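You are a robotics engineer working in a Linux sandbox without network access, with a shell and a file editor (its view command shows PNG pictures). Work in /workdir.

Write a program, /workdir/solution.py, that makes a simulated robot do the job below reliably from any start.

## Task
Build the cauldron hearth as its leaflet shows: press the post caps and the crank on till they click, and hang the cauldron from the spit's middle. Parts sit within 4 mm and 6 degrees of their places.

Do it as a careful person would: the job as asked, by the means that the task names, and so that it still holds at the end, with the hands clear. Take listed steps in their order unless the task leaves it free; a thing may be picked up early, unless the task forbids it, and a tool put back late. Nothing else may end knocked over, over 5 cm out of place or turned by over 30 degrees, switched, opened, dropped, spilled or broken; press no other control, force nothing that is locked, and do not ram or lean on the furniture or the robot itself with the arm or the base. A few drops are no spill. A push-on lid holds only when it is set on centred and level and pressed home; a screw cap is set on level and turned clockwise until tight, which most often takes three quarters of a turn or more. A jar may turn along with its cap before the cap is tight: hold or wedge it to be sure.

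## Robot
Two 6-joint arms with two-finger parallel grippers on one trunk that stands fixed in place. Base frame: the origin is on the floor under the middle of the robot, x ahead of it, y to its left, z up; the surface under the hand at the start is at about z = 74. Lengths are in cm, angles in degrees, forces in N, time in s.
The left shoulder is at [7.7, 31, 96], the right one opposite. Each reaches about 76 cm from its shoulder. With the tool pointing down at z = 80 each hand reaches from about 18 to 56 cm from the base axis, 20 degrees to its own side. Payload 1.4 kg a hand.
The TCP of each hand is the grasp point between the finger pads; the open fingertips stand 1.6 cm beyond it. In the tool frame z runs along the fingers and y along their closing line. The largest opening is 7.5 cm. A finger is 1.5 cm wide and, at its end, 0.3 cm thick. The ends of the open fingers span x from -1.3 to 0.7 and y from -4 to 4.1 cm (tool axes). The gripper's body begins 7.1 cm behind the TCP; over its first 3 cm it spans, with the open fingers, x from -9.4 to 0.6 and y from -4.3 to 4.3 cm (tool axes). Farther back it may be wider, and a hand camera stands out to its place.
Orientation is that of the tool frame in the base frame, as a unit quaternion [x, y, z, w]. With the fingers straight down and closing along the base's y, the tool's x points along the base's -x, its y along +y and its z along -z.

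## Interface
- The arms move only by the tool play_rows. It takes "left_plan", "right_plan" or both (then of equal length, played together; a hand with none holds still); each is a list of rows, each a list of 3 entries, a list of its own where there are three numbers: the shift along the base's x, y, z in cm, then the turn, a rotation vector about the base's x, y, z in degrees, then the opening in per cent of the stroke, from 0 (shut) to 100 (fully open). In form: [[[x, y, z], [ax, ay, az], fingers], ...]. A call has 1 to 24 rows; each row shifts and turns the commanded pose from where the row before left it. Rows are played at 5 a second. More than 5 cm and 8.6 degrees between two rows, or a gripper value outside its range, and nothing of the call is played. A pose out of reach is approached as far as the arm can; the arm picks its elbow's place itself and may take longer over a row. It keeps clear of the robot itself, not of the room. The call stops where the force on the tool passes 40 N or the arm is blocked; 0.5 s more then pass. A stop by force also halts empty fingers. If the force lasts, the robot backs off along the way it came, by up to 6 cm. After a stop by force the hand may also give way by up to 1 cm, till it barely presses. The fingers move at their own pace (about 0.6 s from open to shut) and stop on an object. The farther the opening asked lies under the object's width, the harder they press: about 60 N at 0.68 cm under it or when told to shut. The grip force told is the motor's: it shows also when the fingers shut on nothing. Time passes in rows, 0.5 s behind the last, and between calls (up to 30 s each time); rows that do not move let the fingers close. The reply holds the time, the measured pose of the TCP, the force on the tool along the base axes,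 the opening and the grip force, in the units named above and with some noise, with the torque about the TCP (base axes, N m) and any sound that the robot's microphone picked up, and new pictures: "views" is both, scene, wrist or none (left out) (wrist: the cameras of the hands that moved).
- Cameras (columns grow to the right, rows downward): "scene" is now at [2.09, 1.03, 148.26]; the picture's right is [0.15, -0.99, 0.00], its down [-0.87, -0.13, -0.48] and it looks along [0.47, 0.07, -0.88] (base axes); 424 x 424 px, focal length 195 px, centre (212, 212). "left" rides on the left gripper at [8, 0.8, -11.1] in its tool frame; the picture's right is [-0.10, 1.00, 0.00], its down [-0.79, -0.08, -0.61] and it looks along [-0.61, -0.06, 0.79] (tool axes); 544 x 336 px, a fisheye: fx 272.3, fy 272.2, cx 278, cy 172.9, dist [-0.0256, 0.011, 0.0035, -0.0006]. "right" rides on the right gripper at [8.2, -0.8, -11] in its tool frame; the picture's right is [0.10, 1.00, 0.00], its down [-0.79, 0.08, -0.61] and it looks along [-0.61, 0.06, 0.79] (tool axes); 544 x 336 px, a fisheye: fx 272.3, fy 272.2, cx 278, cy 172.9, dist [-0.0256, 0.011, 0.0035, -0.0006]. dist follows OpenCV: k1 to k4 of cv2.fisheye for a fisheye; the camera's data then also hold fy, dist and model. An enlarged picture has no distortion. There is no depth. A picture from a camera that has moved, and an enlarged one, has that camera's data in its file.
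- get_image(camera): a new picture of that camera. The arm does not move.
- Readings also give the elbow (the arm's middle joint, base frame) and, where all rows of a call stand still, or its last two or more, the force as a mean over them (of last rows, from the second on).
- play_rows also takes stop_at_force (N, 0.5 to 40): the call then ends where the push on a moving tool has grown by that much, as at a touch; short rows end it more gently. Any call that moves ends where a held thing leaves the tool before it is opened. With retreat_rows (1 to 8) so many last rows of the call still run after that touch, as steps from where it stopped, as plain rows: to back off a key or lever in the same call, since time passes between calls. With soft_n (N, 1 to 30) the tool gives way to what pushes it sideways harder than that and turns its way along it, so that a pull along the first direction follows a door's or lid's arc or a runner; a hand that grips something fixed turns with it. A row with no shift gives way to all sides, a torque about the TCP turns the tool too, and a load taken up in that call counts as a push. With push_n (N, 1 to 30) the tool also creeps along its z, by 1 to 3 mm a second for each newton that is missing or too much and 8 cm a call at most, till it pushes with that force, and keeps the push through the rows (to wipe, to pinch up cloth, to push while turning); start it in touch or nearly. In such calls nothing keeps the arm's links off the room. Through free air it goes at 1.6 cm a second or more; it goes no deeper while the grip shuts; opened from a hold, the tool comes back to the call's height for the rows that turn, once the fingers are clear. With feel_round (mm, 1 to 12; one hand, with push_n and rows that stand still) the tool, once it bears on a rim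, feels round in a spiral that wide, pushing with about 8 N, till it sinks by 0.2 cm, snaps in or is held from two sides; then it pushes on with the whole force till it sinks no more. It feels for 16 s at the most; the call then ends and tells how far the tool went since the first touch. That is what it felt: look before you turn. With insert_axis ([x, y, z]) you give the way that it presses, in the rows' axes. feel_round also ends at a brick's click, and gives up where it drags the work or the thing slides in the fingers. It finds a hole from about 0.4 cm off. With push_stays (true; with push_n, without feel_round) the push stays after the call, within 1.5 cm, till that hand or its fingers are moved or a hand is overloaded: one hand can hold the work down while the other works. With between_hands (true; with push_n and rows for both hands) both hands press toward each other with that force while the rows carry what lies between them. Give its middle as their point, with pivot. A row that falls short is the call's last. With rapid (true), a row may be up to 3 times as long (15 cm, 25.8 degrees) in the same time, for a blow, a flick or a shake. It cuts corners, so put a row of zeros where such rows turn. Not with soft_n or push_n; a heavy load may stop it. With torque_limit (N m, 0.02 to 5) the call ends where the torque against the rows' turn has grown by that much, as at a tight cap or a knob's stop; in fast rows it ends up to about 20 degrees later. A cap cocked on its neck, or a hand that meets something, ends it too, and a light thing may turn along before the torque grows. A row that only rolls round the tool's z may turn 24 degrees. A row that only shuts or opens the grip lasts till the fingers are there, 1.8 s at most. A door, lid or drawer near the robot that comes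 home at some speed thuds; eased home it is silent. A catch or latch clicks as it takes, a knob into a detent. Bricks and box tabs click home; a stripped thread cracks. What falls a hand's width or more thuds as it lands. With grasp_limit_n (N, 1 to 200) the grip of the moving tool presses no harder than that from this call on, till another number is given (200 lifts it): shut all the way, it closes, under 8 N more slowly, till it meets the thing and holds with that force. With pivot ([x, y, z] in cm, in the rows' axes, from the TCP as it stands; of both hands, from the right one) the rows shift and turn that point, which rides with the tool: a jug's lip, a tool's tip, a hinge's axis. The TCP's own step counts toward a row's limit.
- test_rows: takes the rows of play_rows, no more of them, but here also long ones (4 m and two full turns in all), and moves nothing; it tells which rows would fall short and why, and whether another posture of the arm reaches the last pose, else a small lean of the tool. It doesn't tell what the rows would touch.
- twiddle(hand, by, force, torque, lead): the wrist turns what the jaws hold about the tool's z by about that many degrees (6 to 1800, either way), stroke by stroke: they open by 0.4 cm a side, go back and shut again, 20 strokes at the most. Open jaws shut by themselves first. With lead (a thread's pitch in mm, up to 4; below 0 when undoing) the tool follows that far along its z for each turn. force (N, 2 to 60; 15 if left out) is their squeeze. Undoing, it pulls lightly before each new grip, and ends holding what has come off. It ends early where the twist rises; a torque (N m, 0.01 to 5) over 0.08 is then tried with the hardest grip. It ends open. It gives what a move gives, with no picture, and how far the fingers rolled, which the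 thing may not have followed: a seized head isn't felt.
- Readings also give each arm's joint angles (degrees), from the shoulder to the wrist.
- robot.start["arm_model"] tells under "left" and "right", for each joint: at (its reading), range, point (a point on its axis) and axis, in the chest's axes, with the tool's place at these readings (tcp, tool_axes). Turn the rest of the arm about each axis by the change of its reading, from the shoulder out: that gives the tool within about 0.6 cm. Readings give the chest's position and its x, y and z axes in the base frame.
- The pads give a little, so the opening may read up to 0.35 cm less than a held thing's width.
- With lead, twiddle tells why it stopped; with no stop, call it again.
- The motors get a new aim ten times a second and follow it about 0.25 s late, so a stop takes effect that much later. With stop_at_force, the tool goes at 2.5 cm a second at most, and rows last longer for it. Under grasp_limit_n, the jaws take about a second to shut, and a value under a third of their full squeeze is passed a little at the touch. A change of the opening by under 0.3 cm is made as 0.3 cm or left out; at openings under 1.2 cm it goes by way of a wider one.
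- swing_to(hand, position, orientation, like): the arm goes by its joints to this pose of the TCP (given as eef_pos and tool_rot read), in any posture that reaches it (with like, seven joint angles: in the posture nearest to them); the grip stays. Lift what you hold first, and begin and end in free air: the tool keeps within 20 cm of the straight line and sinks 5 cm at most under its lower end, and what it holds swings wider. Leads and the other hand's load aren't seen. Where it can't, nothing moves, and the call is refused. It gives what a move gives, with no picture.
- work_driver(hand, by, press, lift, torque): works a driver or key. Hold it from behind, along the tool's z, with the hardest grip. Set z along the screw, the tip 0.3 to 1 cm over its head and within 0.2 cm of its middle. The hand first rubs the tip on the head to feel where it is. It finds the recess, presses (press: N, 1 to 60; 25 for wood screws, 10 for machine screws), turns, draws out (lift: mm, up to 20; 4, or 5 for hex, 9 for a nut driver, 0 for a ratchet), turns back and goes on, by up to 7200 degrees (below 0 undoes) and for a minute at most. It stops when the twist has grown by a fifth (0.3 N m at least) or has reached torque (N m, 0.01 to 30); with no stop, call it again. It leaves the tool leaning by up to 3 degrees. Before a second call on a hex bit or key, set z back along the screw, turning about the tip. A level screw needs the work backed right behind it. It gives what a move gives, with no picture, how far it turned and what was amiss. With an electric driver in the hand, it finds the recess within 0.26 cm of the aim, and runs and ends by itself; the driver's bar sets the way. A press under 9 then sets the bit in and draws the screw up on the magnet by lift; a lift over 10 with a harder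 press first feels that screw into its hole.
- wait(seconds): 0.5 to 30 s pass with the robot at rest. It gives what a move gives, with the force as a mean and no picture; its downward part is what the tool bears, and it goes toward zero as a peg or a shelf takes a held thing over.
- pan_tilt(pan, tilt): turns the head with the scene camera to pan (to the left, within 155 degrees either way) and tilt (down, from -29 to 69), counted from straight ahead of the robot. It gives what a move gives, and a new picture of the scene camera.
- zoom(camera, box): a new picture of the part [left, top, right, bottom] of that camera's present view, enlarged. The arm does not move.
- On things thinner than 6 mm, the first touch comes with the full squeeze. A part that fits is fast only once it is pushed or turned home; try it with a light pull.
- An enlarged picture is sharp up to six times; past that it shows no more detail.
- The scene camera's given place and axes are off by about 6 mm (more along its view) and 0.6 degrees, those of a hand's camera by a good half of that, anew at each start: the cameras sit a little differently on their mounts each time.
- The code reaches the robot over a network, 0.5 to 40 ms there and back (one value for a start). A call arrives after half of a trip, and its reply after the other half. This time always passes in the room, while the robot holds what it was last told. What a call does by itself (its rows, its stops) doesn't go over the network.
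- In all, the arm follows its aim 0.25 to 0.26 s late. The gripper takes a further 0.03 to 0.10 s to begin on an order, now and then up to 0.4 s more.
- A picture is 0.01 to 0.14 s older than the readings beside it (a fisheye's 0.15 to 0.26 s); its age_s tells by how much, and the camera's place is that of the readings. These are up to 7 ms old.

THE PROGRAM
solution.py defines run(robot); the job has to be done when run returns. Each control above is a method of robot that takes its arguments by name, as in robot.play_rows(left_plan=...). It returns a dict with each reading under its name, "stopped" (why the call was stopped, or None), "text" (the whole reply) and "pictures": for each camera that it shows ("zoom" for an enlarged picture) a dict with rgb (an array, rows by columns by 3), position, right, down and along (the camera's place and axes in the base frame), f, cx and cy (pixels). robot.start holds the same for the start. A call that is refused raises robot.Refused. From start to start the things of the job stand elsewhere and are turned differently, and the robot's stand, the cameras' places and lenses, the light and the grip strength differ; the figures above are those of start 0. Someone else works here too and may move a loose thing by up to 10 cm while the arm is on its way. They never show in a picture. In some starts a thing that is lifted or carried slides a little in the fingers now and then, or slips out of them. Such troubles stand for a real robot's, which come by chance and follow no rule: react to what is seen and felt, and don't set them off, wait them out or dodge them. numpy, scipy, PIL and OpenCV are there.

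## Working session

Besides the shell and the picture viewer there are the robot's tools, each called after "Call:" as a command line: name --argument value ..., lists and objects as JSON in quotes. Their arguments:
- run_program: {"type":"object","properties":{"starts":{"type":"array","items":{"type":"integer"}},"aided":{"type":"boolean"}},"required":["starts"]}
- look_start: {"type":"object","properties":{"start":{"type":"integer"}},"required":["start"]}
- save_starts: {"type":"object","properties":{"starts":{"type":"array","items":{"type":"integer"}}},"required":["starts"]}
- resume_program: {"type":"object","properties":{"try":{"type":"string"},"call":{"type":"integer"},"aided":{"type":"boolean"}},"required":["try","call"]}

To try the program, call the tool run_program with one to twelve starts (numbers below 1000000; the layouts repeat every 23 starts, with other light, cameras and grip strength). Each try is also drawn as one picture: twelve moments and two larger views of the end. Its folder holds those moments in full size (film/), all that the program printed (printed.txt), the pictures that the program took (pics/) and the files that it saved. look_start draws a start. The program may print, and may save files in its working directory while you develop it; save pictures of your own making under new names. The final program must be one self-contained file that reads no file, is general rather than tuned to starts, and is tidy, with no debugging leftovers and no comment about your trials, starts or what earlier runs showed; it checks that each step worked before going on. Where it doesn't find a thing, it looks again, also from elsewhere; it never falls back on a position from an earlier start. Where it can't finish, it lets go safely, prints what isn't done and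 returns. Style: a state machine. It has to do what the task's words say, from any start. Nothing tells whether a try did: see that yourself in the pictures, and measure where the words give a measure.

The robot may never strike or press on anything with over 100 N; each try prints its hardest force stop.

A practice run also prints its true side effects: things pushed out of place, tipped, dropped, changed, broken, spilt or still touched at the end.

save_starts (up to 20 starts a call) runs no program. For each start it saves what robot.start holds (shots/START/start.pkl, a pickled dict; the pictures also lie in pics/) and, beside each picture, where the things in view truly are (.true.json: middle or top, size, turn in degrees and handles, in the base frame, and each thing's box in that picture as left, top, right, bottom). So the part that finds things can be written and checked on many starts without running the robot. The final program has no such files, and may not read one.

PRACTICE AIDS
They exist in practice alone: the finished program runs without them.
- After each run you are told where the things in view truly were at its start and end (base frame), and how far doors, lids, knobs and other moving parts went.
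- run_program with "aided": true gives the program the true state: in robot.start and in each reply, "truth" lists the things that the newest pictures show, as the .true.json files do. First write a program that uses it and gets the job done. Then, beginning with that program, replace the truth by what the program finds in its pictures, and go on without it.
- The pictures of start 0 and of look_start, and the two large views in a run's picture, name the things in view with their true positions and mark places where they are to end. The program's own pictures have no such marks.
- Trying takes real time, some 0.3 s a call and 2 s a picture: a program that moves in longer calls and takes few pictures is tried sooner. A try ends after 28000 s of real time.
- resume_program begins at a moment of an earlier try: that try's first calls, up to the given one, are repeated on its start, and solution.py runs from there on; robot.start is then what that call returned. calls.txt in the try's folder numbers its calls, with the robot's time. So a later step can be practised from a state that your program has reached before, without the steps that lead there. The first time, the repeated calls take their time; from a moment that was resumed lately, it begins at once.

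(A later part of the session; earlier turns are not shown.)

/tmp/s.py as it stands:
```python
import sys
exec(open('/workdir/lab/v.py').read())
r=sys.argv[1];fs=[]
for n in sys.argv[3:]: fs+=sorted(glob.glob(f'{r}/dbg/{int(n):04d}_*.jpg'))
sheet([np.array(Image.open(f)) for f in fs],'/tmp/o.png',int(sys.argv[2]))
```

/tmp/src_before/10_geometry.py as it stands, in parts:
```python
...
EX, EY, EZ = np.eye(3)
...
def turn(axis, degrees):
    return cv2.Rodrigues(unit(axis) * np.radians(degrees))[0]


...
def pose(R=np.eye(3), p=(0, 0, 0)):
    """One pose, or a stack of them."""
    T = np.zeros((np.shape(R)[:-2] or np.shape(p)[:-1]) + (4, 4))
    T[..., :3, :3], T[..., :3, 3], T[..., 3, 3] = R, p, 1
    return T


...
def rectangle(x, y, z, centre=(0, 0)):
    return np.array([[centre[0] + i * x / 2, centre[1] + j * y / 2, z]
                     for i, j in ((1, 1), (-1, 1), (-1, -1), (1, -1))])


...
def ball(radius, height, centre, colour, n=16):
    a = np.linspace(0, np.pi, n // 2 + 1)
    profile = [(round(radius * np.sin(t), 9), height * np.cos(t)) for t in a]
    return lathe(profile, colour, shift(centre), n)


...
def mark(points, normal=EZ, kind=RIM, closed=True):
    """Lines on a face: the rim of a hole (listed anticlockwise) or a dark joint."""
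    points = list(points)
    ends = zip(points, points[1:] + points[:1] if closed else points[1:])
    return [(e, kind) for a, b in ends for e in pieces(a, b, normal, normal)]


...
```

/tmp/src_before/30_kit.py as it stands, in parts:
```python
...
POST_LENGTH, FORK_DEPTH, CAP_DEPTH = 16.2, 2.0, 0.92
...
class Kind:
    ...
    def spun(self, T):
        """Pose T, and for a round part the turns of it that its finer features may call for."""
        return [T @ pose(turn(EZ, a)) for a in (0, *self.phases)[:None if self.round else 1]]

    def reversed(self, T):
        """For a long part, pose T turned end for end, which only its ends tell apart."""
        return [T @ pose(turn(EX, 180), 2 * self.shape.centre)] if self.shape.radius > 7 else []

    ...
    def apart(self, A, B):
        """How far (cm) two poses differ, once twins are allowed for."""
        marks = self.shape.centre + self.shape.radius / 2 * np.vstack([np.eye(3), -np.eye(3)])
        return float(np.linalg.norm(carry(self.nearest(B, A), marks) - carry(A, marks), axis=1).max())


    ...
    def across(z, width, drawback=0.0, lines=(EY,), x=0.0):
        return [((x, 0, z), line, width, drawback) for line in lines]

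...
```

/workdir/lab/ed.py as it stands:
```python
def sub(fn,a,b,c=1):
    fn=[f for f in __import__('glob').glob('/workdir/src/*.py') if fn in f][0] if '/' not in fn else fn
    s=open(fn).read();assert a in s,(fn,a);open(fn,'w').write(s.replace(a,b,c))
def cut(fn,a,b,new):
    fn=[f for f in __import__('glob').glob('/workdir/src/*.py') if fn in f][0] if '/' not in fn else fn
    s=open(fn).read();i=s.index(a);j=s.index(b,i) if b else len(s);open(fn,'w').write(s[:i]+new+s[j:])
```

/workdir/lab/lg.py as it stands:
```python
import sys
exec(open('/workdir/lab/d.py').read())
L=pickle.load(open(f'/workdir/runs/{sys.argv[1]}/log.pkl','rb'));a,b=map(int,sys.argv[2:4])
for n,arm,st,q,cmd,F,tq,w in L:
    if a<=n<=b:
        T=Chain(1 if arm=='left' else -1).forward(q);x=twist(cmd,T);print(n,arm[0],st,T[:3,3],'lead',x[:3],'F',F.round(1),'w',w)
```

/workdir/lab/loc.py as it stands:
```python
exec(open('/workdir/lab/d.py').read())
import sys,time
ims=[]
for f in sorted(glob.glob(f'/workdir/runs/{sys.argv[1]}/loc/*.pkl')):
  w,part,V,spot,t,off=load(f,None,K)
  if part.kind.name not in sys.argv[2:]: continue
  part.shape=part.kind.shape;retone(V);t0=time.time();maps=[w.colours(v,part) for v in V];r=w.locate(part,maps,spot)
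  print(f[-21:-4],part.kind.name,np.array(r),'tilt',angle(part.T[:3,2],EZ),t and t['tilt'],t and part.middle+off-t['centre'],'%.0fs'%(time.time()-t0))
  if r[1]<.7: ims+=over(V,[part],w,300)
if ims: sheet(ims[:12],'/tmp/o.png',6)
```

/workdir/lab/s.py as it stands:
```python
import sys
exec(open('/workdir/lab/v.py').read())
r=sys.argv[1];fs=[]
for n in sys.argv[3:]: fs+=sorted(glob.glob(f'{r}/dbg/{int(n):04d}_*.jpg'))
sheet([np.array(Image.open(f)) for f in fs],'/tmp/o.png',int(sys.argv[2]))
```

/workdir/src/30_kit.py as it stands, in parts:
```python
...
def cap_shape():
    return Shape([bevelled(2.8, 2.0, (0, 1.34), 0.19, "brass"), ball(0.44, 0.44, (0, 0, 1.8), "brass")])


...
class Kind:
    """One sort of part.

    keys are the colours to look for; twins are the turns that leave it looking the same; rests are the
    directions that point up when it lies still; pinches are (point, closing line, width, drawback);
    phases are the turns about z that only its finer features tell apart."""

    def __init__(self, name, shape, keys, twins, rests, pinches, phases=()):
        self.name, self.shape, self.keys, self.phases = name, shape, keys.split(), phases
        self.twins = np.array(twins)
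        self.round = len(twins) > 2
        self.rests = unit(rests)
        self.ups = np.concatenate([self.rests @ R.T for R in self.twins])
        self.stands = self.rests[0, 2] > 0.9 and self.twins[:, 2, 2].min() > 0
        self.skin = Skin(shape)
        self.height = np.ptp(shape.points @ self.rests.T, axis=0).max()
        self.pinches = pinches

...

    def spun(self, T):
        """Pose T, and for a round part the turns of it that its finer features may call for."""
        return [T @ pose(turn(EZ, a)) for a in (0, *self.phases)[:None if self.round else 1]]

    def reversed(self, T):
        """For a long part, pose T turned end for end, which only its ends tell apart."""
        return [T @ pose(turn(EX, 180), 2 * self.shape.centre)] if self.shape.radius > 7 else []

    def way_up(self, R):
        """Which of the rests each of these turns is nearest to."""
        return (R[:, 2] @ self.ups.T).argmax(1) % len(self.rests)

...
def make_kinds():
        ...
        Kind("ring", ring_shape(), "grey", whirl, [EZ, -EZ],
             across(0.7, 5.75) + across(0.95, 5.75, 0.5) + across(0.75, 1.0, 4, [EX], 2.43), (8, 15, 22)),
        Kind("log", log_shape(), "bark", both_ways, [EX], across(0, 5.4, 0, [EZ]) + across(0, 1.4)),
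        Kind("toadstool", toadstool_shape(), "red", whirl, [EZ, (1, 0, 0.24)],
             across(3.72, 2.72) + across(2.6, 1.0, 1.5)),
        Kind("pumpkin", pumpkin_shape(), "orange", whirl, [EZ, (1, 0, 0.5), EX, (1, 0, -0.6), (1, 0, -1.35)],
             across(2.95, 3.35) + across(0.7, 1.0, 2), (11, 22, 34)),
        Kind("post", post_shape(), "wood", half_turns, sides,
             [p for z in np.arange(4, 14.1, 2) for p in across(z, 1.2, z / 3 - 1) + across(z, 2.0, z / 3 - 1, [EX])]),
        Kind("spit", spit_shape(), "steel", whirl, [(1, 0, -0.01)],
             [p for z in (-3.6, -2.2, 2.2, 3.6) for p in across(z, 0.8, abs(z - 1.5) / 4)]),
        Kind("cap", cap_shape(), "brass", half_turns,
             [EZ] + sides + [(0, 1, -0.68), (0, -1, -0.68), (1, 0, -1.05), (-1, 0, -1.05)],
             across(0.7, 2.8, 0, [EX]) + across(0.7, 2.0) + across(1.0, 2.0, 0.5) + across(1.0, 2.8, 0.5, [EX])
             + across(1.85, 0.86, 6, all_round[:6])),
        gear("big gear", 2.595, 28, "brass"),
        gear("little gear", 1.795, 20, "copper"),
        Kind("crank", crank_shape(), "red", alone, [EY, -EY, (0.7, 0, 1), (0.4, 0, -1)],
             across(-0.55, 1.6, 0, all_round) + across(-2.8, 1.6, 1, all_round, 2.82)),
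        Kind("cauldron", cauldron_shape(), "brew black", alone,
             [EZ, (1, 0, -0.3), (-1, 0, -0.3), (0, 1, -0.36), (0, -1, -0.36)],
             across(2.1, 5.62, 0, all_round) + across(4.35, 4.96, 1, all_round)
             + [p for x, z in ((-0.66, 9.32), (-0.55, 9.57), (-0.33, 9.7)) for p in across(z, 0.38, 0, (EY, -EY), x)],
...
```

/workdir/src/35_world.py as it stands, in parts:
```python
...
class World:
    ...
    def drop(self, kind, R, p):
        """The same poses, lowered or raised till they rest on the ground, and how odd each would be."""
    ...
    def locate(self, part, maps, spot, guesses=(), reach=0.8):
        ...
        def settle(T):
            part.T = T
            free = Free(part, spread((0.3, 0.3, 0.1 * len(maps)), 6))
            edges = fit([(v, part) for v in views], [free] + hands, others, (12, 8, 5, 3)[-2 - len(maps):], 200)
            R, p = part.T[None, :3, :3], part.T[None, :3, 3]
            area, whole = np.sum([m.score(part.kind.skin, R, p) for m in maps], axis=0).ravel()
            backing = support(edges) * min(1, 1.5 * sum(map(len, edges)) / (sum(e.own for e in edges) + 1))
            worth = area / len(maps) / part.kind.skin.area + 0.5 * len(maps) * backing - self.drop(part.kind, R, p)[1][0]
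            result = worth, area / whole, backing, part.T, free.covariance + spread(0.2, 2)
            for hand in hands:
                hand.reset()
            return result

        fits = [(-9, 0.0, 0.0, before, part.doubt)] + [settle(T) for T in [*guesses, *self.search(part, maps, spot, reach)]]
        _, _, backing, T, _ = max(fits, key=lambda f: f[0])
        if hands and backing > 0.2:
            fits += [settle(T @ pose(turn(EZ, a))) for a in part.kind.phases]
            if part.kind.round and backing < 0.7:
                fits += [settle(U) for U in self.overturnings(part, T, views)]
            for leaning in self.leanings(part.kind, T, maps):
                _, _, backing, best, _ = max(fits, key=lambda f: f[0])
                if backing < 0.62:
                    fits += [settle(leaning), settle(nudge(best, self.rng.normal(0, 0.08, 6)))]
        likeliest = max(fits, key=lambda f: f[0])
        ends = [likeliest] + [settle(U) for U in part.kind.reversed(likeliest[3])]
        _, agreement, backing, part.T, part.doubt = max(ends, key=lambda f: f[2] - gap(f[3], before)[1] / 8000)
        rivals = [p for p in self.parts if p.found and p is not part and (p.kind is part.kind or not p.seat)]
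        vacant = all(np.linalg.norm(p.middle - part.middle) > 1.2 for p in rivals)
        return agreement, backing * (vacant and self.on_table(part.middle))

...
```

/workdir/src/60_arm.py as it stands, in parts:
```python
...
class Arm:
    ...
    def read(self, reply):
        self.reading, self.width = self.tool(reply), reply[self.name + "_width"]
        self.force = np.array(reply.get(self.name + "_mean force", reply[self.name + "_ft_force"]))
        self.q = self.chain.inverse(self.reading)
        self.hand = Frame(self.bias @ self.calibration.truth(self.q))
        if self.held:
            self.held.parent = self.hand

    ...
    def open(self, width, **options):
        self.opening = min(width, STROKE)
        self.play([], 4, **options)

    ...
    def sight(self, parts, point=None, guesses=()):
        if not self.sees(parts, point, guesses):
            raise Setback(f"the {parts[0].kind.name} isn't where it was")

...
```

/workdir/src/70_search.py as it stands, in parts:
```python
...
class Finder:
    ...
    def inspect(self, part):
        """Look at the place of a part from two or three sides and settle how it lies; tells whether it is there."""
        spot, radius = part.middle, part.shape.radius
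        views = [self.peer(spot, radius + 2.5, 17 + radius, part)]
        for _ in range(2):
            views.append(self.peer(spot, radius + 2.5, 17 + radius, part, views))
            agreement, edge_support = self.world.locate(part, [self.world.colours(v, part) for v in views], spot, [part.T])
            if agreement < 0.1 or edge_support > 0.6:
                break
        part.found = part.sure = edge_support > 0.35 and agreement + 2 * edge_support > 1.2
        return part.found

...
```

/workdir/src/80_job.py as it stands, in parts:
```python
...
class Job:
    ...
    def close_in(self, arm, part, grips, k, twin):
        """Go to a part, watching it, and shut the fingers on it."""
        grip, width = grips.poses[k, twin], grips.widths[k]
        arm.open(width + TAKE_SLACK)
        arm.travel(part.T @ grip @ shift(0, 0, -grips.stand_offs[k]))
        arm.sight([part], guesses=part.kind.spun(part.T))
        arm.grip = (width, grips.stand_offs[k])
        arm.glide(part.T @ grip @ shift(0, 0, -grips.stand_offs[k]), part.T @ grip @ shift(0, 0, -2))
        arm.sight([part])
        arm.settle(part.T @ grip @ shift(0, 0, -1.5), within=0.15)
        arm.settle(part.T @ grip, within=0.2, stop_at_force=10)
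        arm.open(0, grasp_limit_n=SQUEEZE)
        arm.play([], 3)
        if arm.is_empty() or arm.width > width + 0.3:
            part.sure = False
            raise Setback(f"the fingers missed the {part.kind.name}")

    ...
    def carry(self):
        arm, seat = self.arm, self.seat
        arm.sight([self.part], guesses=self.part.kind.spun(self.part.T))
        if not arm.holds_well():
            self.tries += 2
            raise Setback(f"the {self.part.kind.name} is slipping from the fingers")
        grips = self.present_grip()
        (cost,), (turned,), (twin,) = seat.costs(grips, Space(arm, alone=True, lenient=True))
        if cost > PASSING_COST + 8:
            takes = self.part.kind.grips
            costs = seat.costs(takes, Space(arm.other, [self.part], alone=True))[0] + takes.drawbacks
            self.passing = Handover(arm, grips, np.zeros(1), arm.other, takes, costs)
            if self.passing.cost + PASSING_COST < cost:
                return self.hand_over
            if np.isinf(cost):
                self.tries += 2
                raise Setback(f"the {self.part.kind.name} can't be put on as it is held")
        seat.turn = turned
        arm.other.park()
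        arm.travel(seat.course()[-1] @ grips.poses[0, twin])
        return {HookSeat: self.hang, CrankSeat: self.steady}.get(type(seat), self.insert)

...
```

View /tmp/o.png

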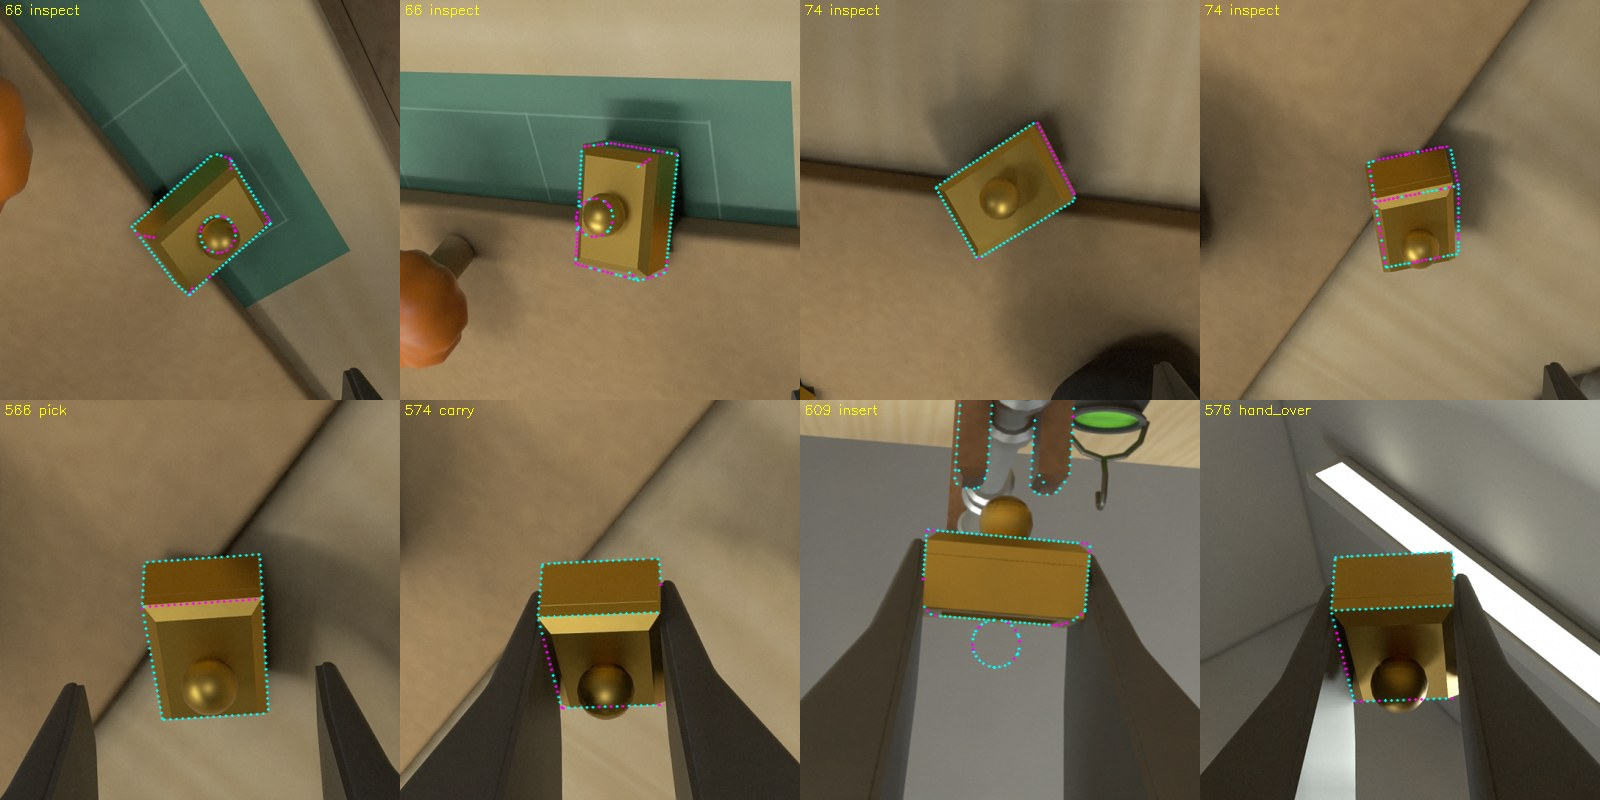

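```bash
cd /workdir && grep -n "def mark" -A10 src/10_geometry.py; cat /tmp/bash_jobs.1000/78c36758a777/stdout | tail -n +5; python3 - <<'E'
exec(open('/workdir/lab/ed.py').read())
sub('30_','''ball(0.44, 0.44, (0, 0, 1.8), "brass")])''','''ball(0.44, 0.44, (0, 0, 1.8), "brass")],
                 mark(rectangle(2.04, 1.24, 0), -EZ))''')
sub('30_','''    phases are the turns about z that only its finer features tell apart."""

    def __init__(self, name, shape, keys, twins, rests, pinches, phases=()):
        self.name, self.shape, self.keys, self.phases = name, shape, keys.split(), phases
''','''    phases are the turns about z, and flips the heights about which to turn it end for end, that only its
    finer features tell apart."""

    def __init__(self, name, shape, keys, twins, rests, pinches, phases=(), flips=()):
        self.name, self.shape, self.keys, self.phases, self.flips = name, shape, keys.split(), phases, flips
''')
cut('30_','    def reversed(self, T):','    def way_up','''    def reversed(self, T):
        return [T @ pose(turn(EX, 180), 2 * z * EZ) for z in self.flips]

''')
sub('30_','''across(z, 2.0, z / 3 - 1, [EX])]),''','''across(z, 2.0, z / 3 - 1, [EX])],
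             flips=[POST_LENGTH / 2]),''')
sub('30_','''across(z, 0.8, abs(z - 1.5) / 4)]),''','''across(z, 0.8, abs(z - 1.5) / 4)], flips=[-0.5]),''')
sub('30_','''across(1.85, 0.86, 6, all_round[:6])),''','''across(1.85, 0.86, 6, all_round[:6]), flips=[0.65]),''')
sub('35_','''            worth = area / len(maps) / part.kind.skin.area + 0.5 * len(maps) * backing - self.drop(part.kind, R, p)[1][0]
''','''            (resting,), (oddness,) = self.drop(part.kind, R, p)
            backing -= 0.3 * np.clip(resting[2] - p[0, 2] - 0.35, 0, 0.6)
            worth = area / len(maps) / part.kind.skin.area + 0.5 * len(maps) * backing - oddness
''')
E
for r in 031_* 032_* 033_*; do :; done; for r in runs/03[123]_*; do python3 lab/loc.py ${r#runs/} cap; done 2>&1 | cut -c1-110
```

```text
166:def mark(points, normal=EZ, kind=RIM, closed=True):
167-    """Lines on a face: the rim of a hole (listed anticlockwise) or a dark joint."""
168-    points = list(points)
169-    ends = zip(points, points[1:] + points[:1] if closed else points[1:])
170-    return [(e, kind) for a, b in ends for e in pieces(a, b, normal, normal)]
171-
172-
173-class Shape:
174-    """Convex pieces and the lines drawn on them."""
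175-
176-    def __init__(self, solids, marks=()):
0 _start46/loc/0077 cap [0.32 0.84] tilt 27.86 28 [0.14 0.18 -0.17] 1s
0 _start46/loc/0081 cap [0.76 0.84] tilt 1.67 0 [-0.3 0.29 0.13] 0s
0 _start47/loc/0064 cap [0.68 0.77] tilt 25.38 25 [-0.2 0.17 0.07] 1s
0 _start47/loc/0072 cap [0.61 0.9] tilt 24.90 25 [-0.26 0.46 0.1] 1s
0 _start48/loc/0085 cap [0.61 0.83] tilt 123.75 124 [-0.1 0.2 0.08] 1s
0 _start48/loc/0089 cap [0.78 0.86] tilt 0.93 0 [0.01 0.25 -0. ] 0s
0 _start48/loc/0507 cap [0.49 0.87] tilt 0.57 0 [-0.11 -0.01 0.05] 1s
0 _start52/loc/0067 cap [0.69 0.91] tilt 1.14 0 [-0.19 -0.04 0.15] 1s
0 _start52/loc/0079 cap [0.77 0.86] tilt 1.02 0 [-0.53 0.31 0.2] 1s
0 _start52/loc/0448 cap [0.76 0.91] tilt 2.07 0 [-0.46 0.22 0.22] 1s
0 _start52/loc/0452 cap [0.81 0.89] tilt 1.00 0 [-0.37 0.28 0.18] 0s
0 _start52/loc/0456 cap [0.75 0.68] tilt 2.87 0 [-0.53 0.2 0.11] 0s
0 _start52/loc/0460 cap [0.73 0.65] tilt 1.82 0 [-0.56 0.27 0.11] 1s
0 _start52/loc/0464 cap [0.79 0.85] tilt 0.98 0 [-0.45 0.14 0.25] 1s
0 _start52/loc/0468 cap [0.8 0.86] tilt 1.06 0 [-0.3 0.26 0.14] 1s
0 _start52/loc/0472 cap [0.76 0.68] tilt 3.55 0 [-0.4 0.17 0.2] 1s
0 _start53/loc/0072 cap [0.63 0.88] tilt 1.36 0 [-0.07 0.2 -0.03] 1s
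0 _start53/loc/0080 cap [0.82 0.85] tilt 32.43 33 [0.17 0.19 0.02] 1s
0 _start54/loc/0065 cap [0.57 0.84] tilt 1.13 0 [-0.41 0.02 0. ] 1s
0 _start54/loc/0082 cap [0.8 0.91] tilt 1.76 0 [-0.45 0.38 0.05] 0s
0 _start49/loc/0073 cap [0.56 0.83] tilt 0.18 0 [0.07 0.31 -0.01] 1s
0 _start49/loc/0081 cap [0.78 0.88] tilt 0.71 0 [0.02 0.15 0.06] 0s
0 _start50/loc/0110 cap [0.73 0.85] tilt 2.90 0 [-0.16 0.25 -0.01] 0s
0 _start50/loc/0138 cap [0.85 0.9] tilt 1.54 0 [-0.4 0.56 0. ] 1s
0 _start51/loc/0070 cap [0.53 0.88] tilt 1.40 0 [0.2 0.25 0.04] 1s
0 _start51/loc/0088 cap [0.77 0.91] tilt 0.72 0 [0.65 0.23 -0.02] 0s
0 _start55/loc/0065 cap [0.65 0.86] tilt 0.79 0 [-0.25 -0.06 -0.01] 1s
0 _start55/loc/0079 cap [0.72 0.83] tilt 0.73 0 [-0.6 0.13 0.18] 1s
0 _start56/loc/0075 cap [0.55 0.85] tilt 28.55 29 [-0. 0.01 -0.04] 1s
0 _start56/loc/0092 cap [0.8 0.91] tilt 2.26 0 [-0.57 0.1 0.06] 0s
0 _start56/loc/0555 cap [0.63 0.88] tilt 1.73 0 [-0.11 -0.1 0.1] 0s
0 _start57/loc/0068 cap [0.64 0.87] tilt 1.25 0 [-0.23 0.01 0.07] 0s
0 _start57/loc/0083 cap [0.31 0.67] tilt 14.79 23 [-0.25 0.33 0.08] 1s
0 _start70/loc/0068 cap [0.6 0.68] tilt 24.29 25 [-0.17 0.24 0.01] 1s
0 _start70/loc/0077 cap [0.61 0.91] tilt 24.70 25 [-0.26 0.42 0.05] 1s
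0 _start75/loc/0067 cap [0.61 0.83] tilt 0.90 0 [-0.18 0.08 0.03] 1s
0 _start75/loc/0079 cap [0.82 0.82] tilt 0.17 0 [-0.27 0.31 0.13] 1s
0 _start75/loc/0561 cap [0.77 0.86] tilt 1.96 0 [-0.09 0.28 0.05] 1s
0 _start51/loc/0068 cap [0.51 0.87] tilt 1.69 0 [0.09 0.22 0.02] 1s
0 _start51/loc/0086 cap [0.77 0.9] tilt 0.85 0 [0.6 0.16 0. ] 0s
0 _start55/loc/0072 cap [0.66 0.81] tilt 0.81 0 [-0.31 -0.1 -0.04] 0s
0 _start55/loc/0085 cap [0.77 0.84] tilt 0.98 0 [-0.7 0.05 0.16] 1s
0 _start70/loc/0066 cap [0.61 0.88] tilt 25.69 25 [-0.05 0.31 0.02] 1s
0 _start70/loc/0074 cap [0.61 0.65] tilt 18.04 25 [-0.49 0.18 0.03] 1s
0 _start70/loc/0520 cap [0.65 0.85] tilt 0.86 0 [-0.09 0.11 0.05] 1s
0 _start70/loc/0841 cap [0.54 0.87] tilt 90.36 90 [-0.11 -0.01 0.1] 1s
0 _start72/loc/0076 cap [0.7 0.83] tilt 0.65 0 [0.18 0.34 0.04] 1s
0 _start72/loc/0084 cap [0.8 0.87] tilt 0.86 0 [0.26 0.26 0.11] 0s
0 _start75/loc/0069 cap [0.58 0.7] tilt 3.99 0 [-0.24 0.04 0.08] 1s
0 _start75/loc/0081 cap [0.78 0.74] tilt 0.54 0 [-0.34 0.25 0.19] 1s
0 _start75/loc/0495 cap [0.59 0.89] tilt 0.72 0 [-0.05 0.1 0.11] 1s
0 _start77/loc/0065 cap [0.73 0.87] tilt 1.46 0 [-0.21 0.14 0.04] 1s
0 _start77/loc/0082 cap [0.76 0.9] tilt 1.96 0 [-0.04 0.44 0.08] 0s
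```

```bash
cd /workdir && cat /tmp/bash_jobs.1000/78c36758a777/stdout | tail -n +5; python3 - <<'E'
exec(open('/workdir/lab/ed.py').read())
sub('35_','if backing < 0.62:','if backing < 0.75:')
sub('70_','edge_support > 0.6:','edge_support > 0.68:')
sub('80_','''        arm.sight([self.part], guesses=self.part.kind.spun(self.part.T))
''','''        arm.sight([self.part], guesses=self.part.kind.likes(self.part.T))
''')
sub('80_','guesses=part.kind.spun(part.T))','guesses=part.kind.likes(part.T))')
cut('30_','    def spun(self, T):','    def way_up','''    def reversed(self, T):
        return [T @ pose(turn(EX, 180), 2 * z * EZ) for z in self.flips]

    def likes(self, T):
        """Pose T, and those of the same bulk that the part's finer features may call for."""
        return [T] + [T @ pose(turn(EZ, a)) for a in self.phases if self.round] + self.reversed(T)

''')
E
awk '$1>=760 && $1<=1026' runs/033_start51/full.txt | grep -v "^[0-9]* at " | cut -c1-130 | head -90
```

```text
0 031_start46 92:4 88:6 90:7 87:3 88:6 92:8 93:2 86:7 91:2 88:2 92:5 94:3 93:6 90:5 93:4 91:3 89:7 82:1 89:6 90:6
0 031_start47 86:6 90:7 89:5 91:3 90:5 92:4 89:1 93:6 89:7 91:5 94:5 92:7 90:7 92:1 89:5 94:2 91:7 92:6 91:2 92:4
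0 031_start48 94:5 91:5 92:7 88:7 88:7 92:3 88:6 91:7 90:7 91:8 94:2 94:3 92:7 93:8 90:5 89:5 90:6 91:7 92:6 88:1
0 031_start52 92:6 94:5 92:1 90:7 92:7 91:5 89:7 90:3 89:1 68:2 89:4 89:5 90:6 90:4 91:6 92:7 91:6 91:1 92:1 92:4
0 031_start53 93:4 92:5 90:6 89:6 91:4 89:5 90:6 92:6 92:7 91:7 93:6 93:5 94:5 89:7 91:7 91:7 91:7 90:7 91:8 93:7
0 031_start54 92:3 91:5 89:7 92:3 90:6 90:7 89:7 88:4 89:6 90:6 93:6 91:5 92:7 90:6 93:7 91:6 93:5 90:6 90:6 90:6
0 032_start49 92:4 91:7 91:1 89:4 87:6 91:5 91:6 65:2 89:8 89:8 93:3 93:2 92:8 93:8 93:5 88:6 92:3 91:7 92:7 91:7
0 032_start50 94:4 92:7 91:8 90:1 91:4 92:5 93:7 20:6 73:1 86:1 92:1 46:4 75:1 47:2 70:1 72:1 72:1 48:1 72:1 70:1 48:1 72:1 51:1 71:1 72:1 72:1 0:18 96:6 0:18 0:18 93:5 0:18 66:1 93:1 89:1 91:2 94:1 69:1 92:1 92:1 91:1 91:2 92:3 72:1
0 032_start51 92:6 91:7 94:3 94:7 88:6 88:6 91:8 91:8 91:8 92:6 93:1 93:1 36:2 89:4 91:8 89:5 93:8 91:6 91:8 92:6 87:6 91:1
0 032_start55 65:1 90:4 92:2 86:4 87:6 93:6 92:4 92:2 92:5 89:5 89:6 92:6 88:2 92:1 91:1 91:2 90:3 90:7 91:6 91:6
0 032_start56 93:6 92:6 92:7 93:7 88:7 93:8 94:8 90:7 89:7 89:7 94:1 92:1 44:1 39:2 92:3 92:3 91:6 93:1 91:7 92:4 92:2 91:1 90:1 25:3 90:8
0 032_start57 93:6 92:5 92:8 89:6 94:5 88:5 92:6 88:6 91:5 92:5 93:5 89:6 93:4 87:7 90:6 89:6 93:4 93:4 91:5 91:8
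0 032_start70 88:6 89:6 90:5 93:6 91:5 91:8 91:7 91:6 91:7 92:6 90:5 93:5 91:9 90:6 91:4 89:7 89:5 89:5 87:6 92:9
0 032_start75 91:4 88:4 90:3 89:6 92:9 91:6 91:8 92:8 93:6 92:5 92:6 90:8 94:3 88:7 94:7 93:5 91:5 90:6 91:7 92:5
0 033_start51 92:6 91:7 94:4 94:7 89:7 92:6 92:5 94:4 91:8 92:7 92:6 93:5 90:6 91:7 94:7 91:4 88:6 93:5 90:7 88:5 89:6
0 033_start55 94:1 92:2 92:1 90:5 90:1 87:5 90:6 93:6 92:6 90:5 86:4 92:6 92:2 93:3 90:7 85:4 90:4 93:1 93:3 89:2 88:7 89:7
0 033_start70 92:5 94:5 92:6 91:6 91:5 88:6 93:6 94:6 91:6 89:5 90:6 91:6 92:9 91:6 93:8 89:6 92:4 92:3 91:6 88:5
0 033_start72 92:5 90:6 90:8 88:2 92:4 91:6 91:9 93:6 93:6 87:5 92:6 94:6 90:6 92:8 93:6 91:8 90:5 92:5 90:8 89:8
0 033_start75 93:3 93:6 91:2 89:5 90:4 88:6 92:1 89:6 91:4 92:8 93:7 92:4 91:7 91:4 89:7 92:4 91:6 89:5 90:6 92:7
0 033_start77 93:6 93:5 91:7 94:4 94:7 92:8 90:6 92:5 91:7 91:6 94:1 95:1 94:6 92:6 93:5 89:6 93:4 92:6 89:6 90:5
760 see crank [0. 0.86] h 0.08 p 0.02 0.8 e [-0.14 -0.09 -0.14] tilt 90.4/90 ray -0.9%
762 see crank [0. 0.89] h 0.11 p 0.06 0.1 e [-0.14 -0.04 -0.13] tilt 90.5/90 ray -0.8%
767 see crank [0. 0.87 0. 0.88 0.87] h 0.13 p 0.12 1.2 e [-0.26 0.03 0.02] tilt 90.8/90 ray -1.3%
770 - swing 24s
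773 - release 3s
774 see crank [0.89 0.85 0. ] h 0.16 p 0.13 0.7 e [-0.14 -0.04 -0.05] tilt 90.0/90 ray -0.0%
774 miss [-0.06 0.07 2.19]
774 miss [-0.06 0.07 2.19]
774 placed crank miss [-0.06 0.07 2.19] true off [0.2 0.1 -0.] 975s
774 - choose 0s
774 plan cauldron left w 5.62 pad [0. 0. 2.1] z [-0.1 -0.5 -0.9] off 6.00
778 see cauldron [0.94 0.84] h 0.25 p 0.26 0.4 e [0.27 -0.07 0.06] tilt 0.3/0 ray -0.3%
780 see cauldron [0.95 0.79] h 0.06 p 0.02 0.2 e [0.25 -0.07 0.07] tilt 0.1/0 ray -0.4%
785 - pick 18s
786 see cauldron [0.95 0.4] h 0.09 p 0.05 2.1 e [0.1 0.1 1.48] tilt 0.9/3 ray -12.2%
786 - carry 5s
788 see cauldron [0.88 0.82] h 0.09 p 0.03 0.2 e [0.18 0.19 -0.05] tilt 43.8/44 ray 0.6%
792 see cauldron [0. 0.84] h 0.02 p 0.08 1.1 e [0.14 0.22 0.09] tilt 43.5/44 ray -0.4%
794 see cauldron [0. 0.82] h 0.10 p 0.11 0.1 e [0.22 0.15 0.09] tilt 43.4/44 ray 0.2%
802 - hand_over 18s
803 see cauldron [0. 0.8] h 0.03 p 0.80 4.5 e [0.22 0.1 0.13] tilt 44.1/45 ray 1.5%
804 - carry 3s
807 see cauldron [0. 0.67 0.84] h 0.06 p 0.46 1.4 e [0.18 -0.28 0. ] tilt 1.4/3 ray 1.3%
810 see cauldron [0. 0.85 0.9] h 0.07 p 0.04 1.7 e [-0.05 -0.31 -0.07] tilt 1.8/2 ray -0.5%
813 see cauldron [0. 0.83 0.86] h 0.11 p 0.01 0.1 e [-0.04 -0.16 -0.06] tilt 0.3/1 ray -0.3%
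816 see cauldron [0. 0.84 0.84] h 0.11 p 0.01 0.0 e [0.02 -0.19 -0.13] tilt 0.1/0 ray 0.0%
819 see cauldron [0. 0.86 0.79] h 0.14 p 0.00 0.0 e [-0.1 -0.11 -0.3] tilt 1.1/1 ray -1.0%
822 see cauldron [0. 0.85 0.81] h 0.04 p 0.00 0.1 e [-0.06 -0.11 -0.33] tilt 1.3/2 ray -0.7%
827 - hang 23s
830 - release 3s
831 see cauldron [0. 0.24 0.68] h 0.21 p 0.24 0.5 e [-15.36 -0.28 10.35] tilt 3.0/77 ray -84.0%
834 see cauldron [0.89 0.15 0.86] h 0.09 p 0.10 0.7 e [-14.99 0.54 9.98] tilt 1.5/77 ray -61.1%
837 see cauldron [0.93 0.17 0.86] h 0.17 p 0.07 0.7 e [-15.2 0.46 9.87] tilt 0.6/77 ray -63.6%
837 setback: the cauldron doesn't sit right
837 - recover 0s
841 inspect cauldron False [-0.69 0.11] [45.8 -3.5 87.3] e [-15.21 0.34 9.85] tilt 2.1/77 ray -53.0%
848 guess cauldron [0.41 0.46] [60.7 -6.4 79.]
848 guess cauldron [0. 0.] [60.7 -6.4 79.]
848 guess cauldron [0. 0.] [60.7 -6.4 79.]
848 guess cauldron [0.21 0.47] [36.9 3.1 80.2]
848 guess cauldron [0. 0.] [36.9 3.1 80.2]
855 inspect cauldron False [0.61 0.31] [62.1 -7.4 76.] e [1.09 -3.61 -1.39] tilt 114.9/77 ray -5.4%
860 inspect cauldron False [-0.3 0.13] [36.9 3.1 80.2] e [-24.08 6.98 2.79] tilt 129.1/77 ray -7.4%
869 guess cauldron [0. 0.] [36.9 3.1 80.2]
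869 guess cauldron [0. 0.] [36.9 3.1 80.2]
869 guess cauldron [0.25 0.43] [59.9 -6.3 79.]
869 guess cauldron [0. 0.] [59.9 -6.3 79.]
869 guess cauldron [0. 0.] [59.9 -6.3 79.]
871 guess cauldron [0.15 0.14] [35.7 -6.2 80.8]
871 guess cauldron [0. 0.] [35.7 -6.2 80.8]
871 guess cauldron [0.14 0.19] [37.7 -10.3 79.4]
871 guess cauldron [0. 0.] [37.7 -10.3 79.4]
871 guess cauldron [0. 0.] [37.7 -10.3 79.4]
874 guess cauldron [0. 0.] [37.7 -10.3 79.4]
874 guess cauldron [0.11 0.27] [38.4 -12.1 82.1]
874 guess cauldron [0. 0.] [38.4 -12.1 82.1]
874 guess cauldron [0.1 0.42] [37.6 -9.7 82.2]
874 guess cauldron [0. 0.] [37.6 -9.7 82.2]
877 guess cauldron [0. 0.] [37.6 -9.7 82.2]
877 guess cauldron [0. 0.] [37.6 -9.7 82.2]
877 guess cauldron [0. 0.] [37.6 -9.7 82.2]
877 guess cauldron [0. 0.] [37.6 -9.7 82.2]
877 guess cauldron [0. 0.] [37.6 -9.7 82.2]
881 guess cauldron [0.5 0.41] [60.2 -6.1 79.]
881 guess cauldron [0. 0.] [60.2 -6.1 79.]
883 guess cauldron [0.43 0.35] [61. -6.6 79.]
883 guess cauldron [0.08 0.15] [37. -12.2 82.2]
883 guess cauldron [0. 0.] [37. -12.2 82.2]
886 guess cauldron [0.35 0.42] [60. -6.4 79.]
886 guess cauldron [0. 0.] [60. -6.4 79.]
886 guess cauldron [0.29 0.31] [55.4 -3.8 78.3]
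886 guess cauldron [0. 0.] [55.4 -3.8 78.3]
886 guess cauldron [0. 0.] [55.4 -3.8 78.3]
889 guess cauldron [0.55 0.34] [60.7 -4.7 76.7]
889 guess cauldron [0. 0.] [60.7 -4.7 76.7]
889 guess cauldron [0.63 0.59] [61. -4.1 77.3]
889 guess cauldron [0.14 0.22] [39.8 5.6 79.4]
889 guess cauldron [0. 0.] [39.8 5.6 79.4]
896 inspect cauldron True [0.66 0.65] [60.9 -3.9 77.3] e [-0.06 -0.04 -0.12] tilt 77.4/77 ray 0.2%
896 - choose 88s
896 plan cauldron left w 0.38 pad [-0.7 0. 9.3] z [0.5 -0.2 -0.8] off 3.00
901 see cauldron [0. 0.74] h 0.10 p 0.15 5.2 e [0.05 -0.26 -0.07] tilt 76.8/77 ray 0.6%
903 see cauldron [0. 0.69] h 0.09 p 0.04 0.7 e [0.05 -0.21 -0.07] tilt 77.1/77 ray 0.6%
909 - pick 13s
910 see cauldron [0. 0.82] h 0.02 p 0.20 1.9 e [0.14 -0.21 -0.03] tilt 78.1/78 ray 0.9%
912 - carry 13s
915 see cauldron [0. 0.86 0.81] h 0.03 p 0.07 0.5 e [-0.14 0.14 -0.06] tilt 0.6/1 ray -1.1%
918 see cauldron [0. 0.81 0.71] h 0.07 p 0.02 0.1 e [0.01 0.18 -0.08] tilt 0.2/0 ray -0.1%
921 see cauldron [0. 0.83 0.93] h 0.04 p 0.02 0.1 e [-0.02 0.17 -0.14] tilt 0.4/1 ray -0.3%
924 see cauldron [0. 0.82 0.93] h 0.15 p 0.01 0.1 e [-0.08 0.13 -0.05] tilt 0.6/1 ray -0.7%
```

```bash
cd /workdir && awk '$1>=819 && $1<=831' runs/033_start51/full.txt | cut -c1-130; python3 lab/lg.py 033_start51 819 831; awk '$1>=924 && $1<=1026' runs/033_start51/full.txt | grep -v guess| cut -c1-130 | head -70;  python3 lab/s.py runs/033_start51 4 816 819 822 831
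```

```text
819 see cauldron [0. 0.86 0.79] h 0.14 p 0.00 0.0 e [-0.1 -0.11 -0.3] tilt 1.1/1 ray -1.0%
820 at [0.11 0.01 1.5] [0.8 -0.8 -0.2] F [2.4 0.9 -0.] w 0.31
822 see cauldron [0. 0.85 0.81] h 0.04 p 0.00 0.1 e [-0.06 -0.11 -0.33] tilt 1.3/2 ray -0.7%
823 at [0.02 0.02 1.43] [0.9 -0.9 -0.3] F [2.2 -0.1 0.5] w 0.31
824 at [-0.02 0.05 1.39] [1. -0.8 -0.3] F [1.8 -0.5 0.8] w 0.31
825 at [-0.07 0.06 1.38] [0.8 -0.9 -0.2] F [2.2 0.2 1.8] w 0.31
826 at [-0.09 0.08 1.37] [0.6 -0.8 -0.2] F [2.4 -0.4 1.7] w 0.31
827 at [-0.06 0.13 1.33] [0.6 -0.5 -0.2] F [2. -0.3 2.2] w 0.31
827 - hang 23s
828 at [-0.06 0.15 1.34] [0.6 -0.5 -0.2] F [2.3 -0.2 1.8] w 0.31
830 - release 3s
831 see cauldron [0. 0.24 0.68] h 0.21 p 0.24 0.5 e [-15.36 -0.28 10.35] tilt 3.0/77 ray -84.0%
0 820 r hang [45.86 -2.66 93.2] lead [-0.33 -0.13 -0.3] F [2.4 0.9 -0.] w 0.31
0 823 r hang [45.76 -2.63 93.17] lead [-0.43 -0.08 -0.77] F [2.2 -0.1 0.5] w 0.31
0 824 r hang [45.73 -2.6 93.14] lead [-0.53 -0.12 -1.15] F [1.8 -0.5 0.8] w 0.31
0 825 r hang [45.68 -2.59 93.13] lead [-0.58 -0.16 -1.41] F [2.2 0.2 1.8] w 0.31
0 826 r hang [45.66 -2.56 93.12] lead [-0.63 -0.21 -1.64] F [2.4 -0.4 1.7] w 0.31
0 827 r hang [45.69 -2.51 93.08] lead [-0.72 -0.33 -1.86] F [2. -0.3 2.2] w 0.31
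0 828 r release [45.69 -2.49 93.09] lead [-0.67 -0.3 -1.72] F [2.3 -0.2 1.8] w 0.31
0 829 r release [45.44 -2.48 92.56] lead [-0.42 -0.31 -1.19] F [0.8 -0.1 0.8] w 1.08
0 830 r release [41.89 -2.56 91.77] lead [-0.04 -0.28 0.07] F [0.7 0.8 -0.7] w 1.08
924 see cauldron [0. 0.82 0.93] h 0.15 p 0.01 0.1 e [-0.08 0.13 -0.05] tilt 0.6/1 ray -0.7%
925 at [-0.43 -0.03 1.33] [0.1 -0.2 0.1] F [-1.8 0.3 0.5] w 0.31
927 see cauldron [0. 0.81 0.78] h 0.20 p 0.01 0.2 e [-0.13 0.11 0.19] tilt 0.3/1 ray -0.8%
928 at [-0.2 -0.11 0.79] [0.5 0.1 -0.6] F [-4.2 1. 0.8] w 0.31
930 see cauldron [0. 0.83 0.68] h 0.17 p 0.01 0.1 e [-0.12 0.18 0.33] tilt 0.3/1 ray -0.6%
931 at [-0.02 -0.15 0.96] [0.1 0.1 -0.2] F [-5.2 1.6 1.] w 0.31
932 at [0.05 -0.19 0.96] [-0. 0.1 -0.5] F [-4.6 0.2 0.8] w 0.31
933 at [0.1 -0.19 0.96] [0.2 -0.1 -0.3] F [-5.6 1.2 1.3] w 0.31
934 at [0.17 -0.18 0.95] [-0.2 0.1 -0.2] F [-4.6 0. 0.2] w 0.31
935 at [0.18 -0.16 0.95] [-0.1 0.1 -0.1] F [-4.6 -0.3 0.5] w 0.31
935 - hang 25s
936 at [0.18 -0.16 0.95] [-0.1 0.1 -0.1] F [-4.3 -0.1 0.8] w 0.31
938 - release 4s
939 see cauldron [0. 0.26 0.58] h 0.39 p 0.29 1.1 e [-12.7 -5.23 5.88] tilt 0.9/13 ray -79.8%
942 see cauldron [0.91 0.14 0.87] h 0.17 p 0.07 1.0 e [-13.38 -6.25 7.76] tilt 1.4/0 ray -31.2%
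945 see cauldron [0.91 0.13 0.94] h 0.19 p 0.14 1.0 e [-13.54 -6.12 6.88] tilt 1.7/0 ray -56.8%
945 setback: the cauldron doesn't sit right
945 - recover 0s
950 inspect cauldron False [-0.75 0.16] [45.9 -3.9 86.9] e [-13.58 -6.05 7.83] tilt 0.6/0 ray -9.4%
962 inspect cauldron True [0.6 0.83] [59.6 1.9 79.] e [0.18 -0.26 -0.13] tilt 0.1/0 ray 1.4%
962 - choose 19s
962 plan cauldron right w 0.38 pad [-0.1 0. 9.9] z [0.3 0.7 -0.6] off 3.00
966 see cauldron [0. 0.91] h 0.10 p 0.18 0.2 e [0.19 -0.09 -0.14] tilt 0.2/0 ray 0.2%
968 see cauldron [0. 0.91] h 0.01 p 0.03 0.1 e [0.17 -0.06 -0.13] tilt 0.3/0 ray 0.3%
973 - pick 10s
974 see cauldron [0. 0.91] h 0.04 p 0.08 0.4 e [0.14 -0.09 -0. ] tilt 0.7/1 ray -0.2%
975 - carry 5s
976 at [4.31 0.08 4.98] [0.1 0.1 0.1] F [0.2 0.3 0.2] w 0.31
978 see cauldron [0. 0.91 0.9] h 0.10 p 0.01 0.1 e [0.15 -0.08 -0.09] tilt 0.3/0 ray 1.1%
979 at [4.39 -0.08 1.68] [-0.1 0.1 -0.3] F [0.1 -0.1 0.1] w 0.31
981 see cauldron [0. 0.89 0.85] h 0.08 p 0.01 0.1 e [0.14 -0.14 -0.08] tilt 0.2/0 ray 1.0%
982 at [2.24 -0.09 1.34] [-0.5 0.5 -0.1] F [1.1 1. -0.1] w 0.31
984 see cauldron [0. 0.91 0.8] h 0.09 p 0.01 0.0 e [-0.03 0. 0.01] tilt 0.7/1 ray -0.2%
985 at [0.86 -0.02 1.51] [0. 0.1 0.2] F [1.4 1. -0.7] w 0.31
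987 see cauldron [1. 0.89 0.83] h 0.03 p 0.01 0.2 e [0.02 0.03 -0.02] tilt 0.1/0 ray 0.2%
988 at [0.28 -0.01 1.23] [-0.1 0.1 0.1] F [1.1 0.7 -0.7] w 0.31
990 see cauldron [0.98 0.9 0.84] h 0.08 p 0.01 0.0 e [0.04 -0.03 0. ] tilt 0.3/0 ray 0.2%
991 at [-0.21 -0.02 0.97] [-0.2 0.1 0.] F [1.2 0.9 -0.3] w 0.31
993 see cauldron [0.96 0.9 0.83] h 0.06 p 0.02 0.0 e [0.04 -0.05 -0.06] tilt 0.4/0 ray 0.4%
994 at [-0.15 0.03 1.01] [0.3 -0.3 -0.2] F [0.6 0.3 -0.7] w 0.31
994 - hang 17s
995 at [-0.15 0.04 1.02] [0.3 -0.3 -0.2] F [0.2 0.1 -0.7] w 0.31
997 - release 3s
998 see cauldron [0. 0.91 0.82] h 0.06 p 0.05 0.1 e [0.01 0.01 -0. ] tilt 0.4/0 ray 0.1%
998 miss [0.02 0.09 0.64]
998 placed cauldron miss [0.02 0.09 0.64] true off [-0. 0.1 0.] 1262s
998 - choose 0s
1000 see flame [0.87 0.89] h 0.13 p 0.13 0.3 e [0.03 -0.05 0.01] tilt 0.3/0 ray 0.0%
1002 see ring [0.89 0.7] h 0.11 p 0.13 0.3 e [-0.01 -0.05 0.02] tilt 0.1/0 ray -0.1%
1004 see log [0.87 0.77 0.94 0.97] h 0.13 p 0.17 0.8 e [0.07 0.03 0.04] tilt 87.8/90 ray 0.1%
1006 see toadstool [0.87 0.95] h 0.18 p 0.16 0.5 e [-0.05 0.12 -0.04] tilt 0.6/0 ray 0.1%
1008 see pumpkin [0.89 0.95] h 0.11 p 0.10 0.2 e [-0.16 0.04 0.12] tilt 1.9/0 ray -0.8%
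1011 see cap [0.97 0.9 0.99] h 0.04 p 0.06 0.1 e [0.18 -0.12 -0.04] tilt 1.0/0 ray 1.1%
1014 see cap [0.93 0.9 1. ] h 0.13 p 0.12 0.3 e [0.03 0. -0.06] tilt 1.4/0 ray 0.4%
1016 see big gear [0.87 0.83 0.94] h 0.15 p 0.08 2.3 e [-0.13 -0.09 0.09] tilt 89.7/90 ray -0.7%
1018 see little gear [0. 0.74 0.94] h 0.02 p 0.04 0.3 e [-0.14 -0.01 0.02] tilt 90.7/90 ray -0.6%
1020 see crank [0.89 0.92 0. ] h 0.13 p 0.08 0.4 e [-0.09 -0. -0.11] tilt 89.7/90 ray 0.2%
1024 see cauldron [0.92 0.78 0.94] h 0.05 p 0.05 0.2 e [0.02 0. 0. ] tilt 0.2/0 ray 0.0%
1024 - review 40s
1026 the hearth is built
1026 - finish 2s
1026 end 1303s
```

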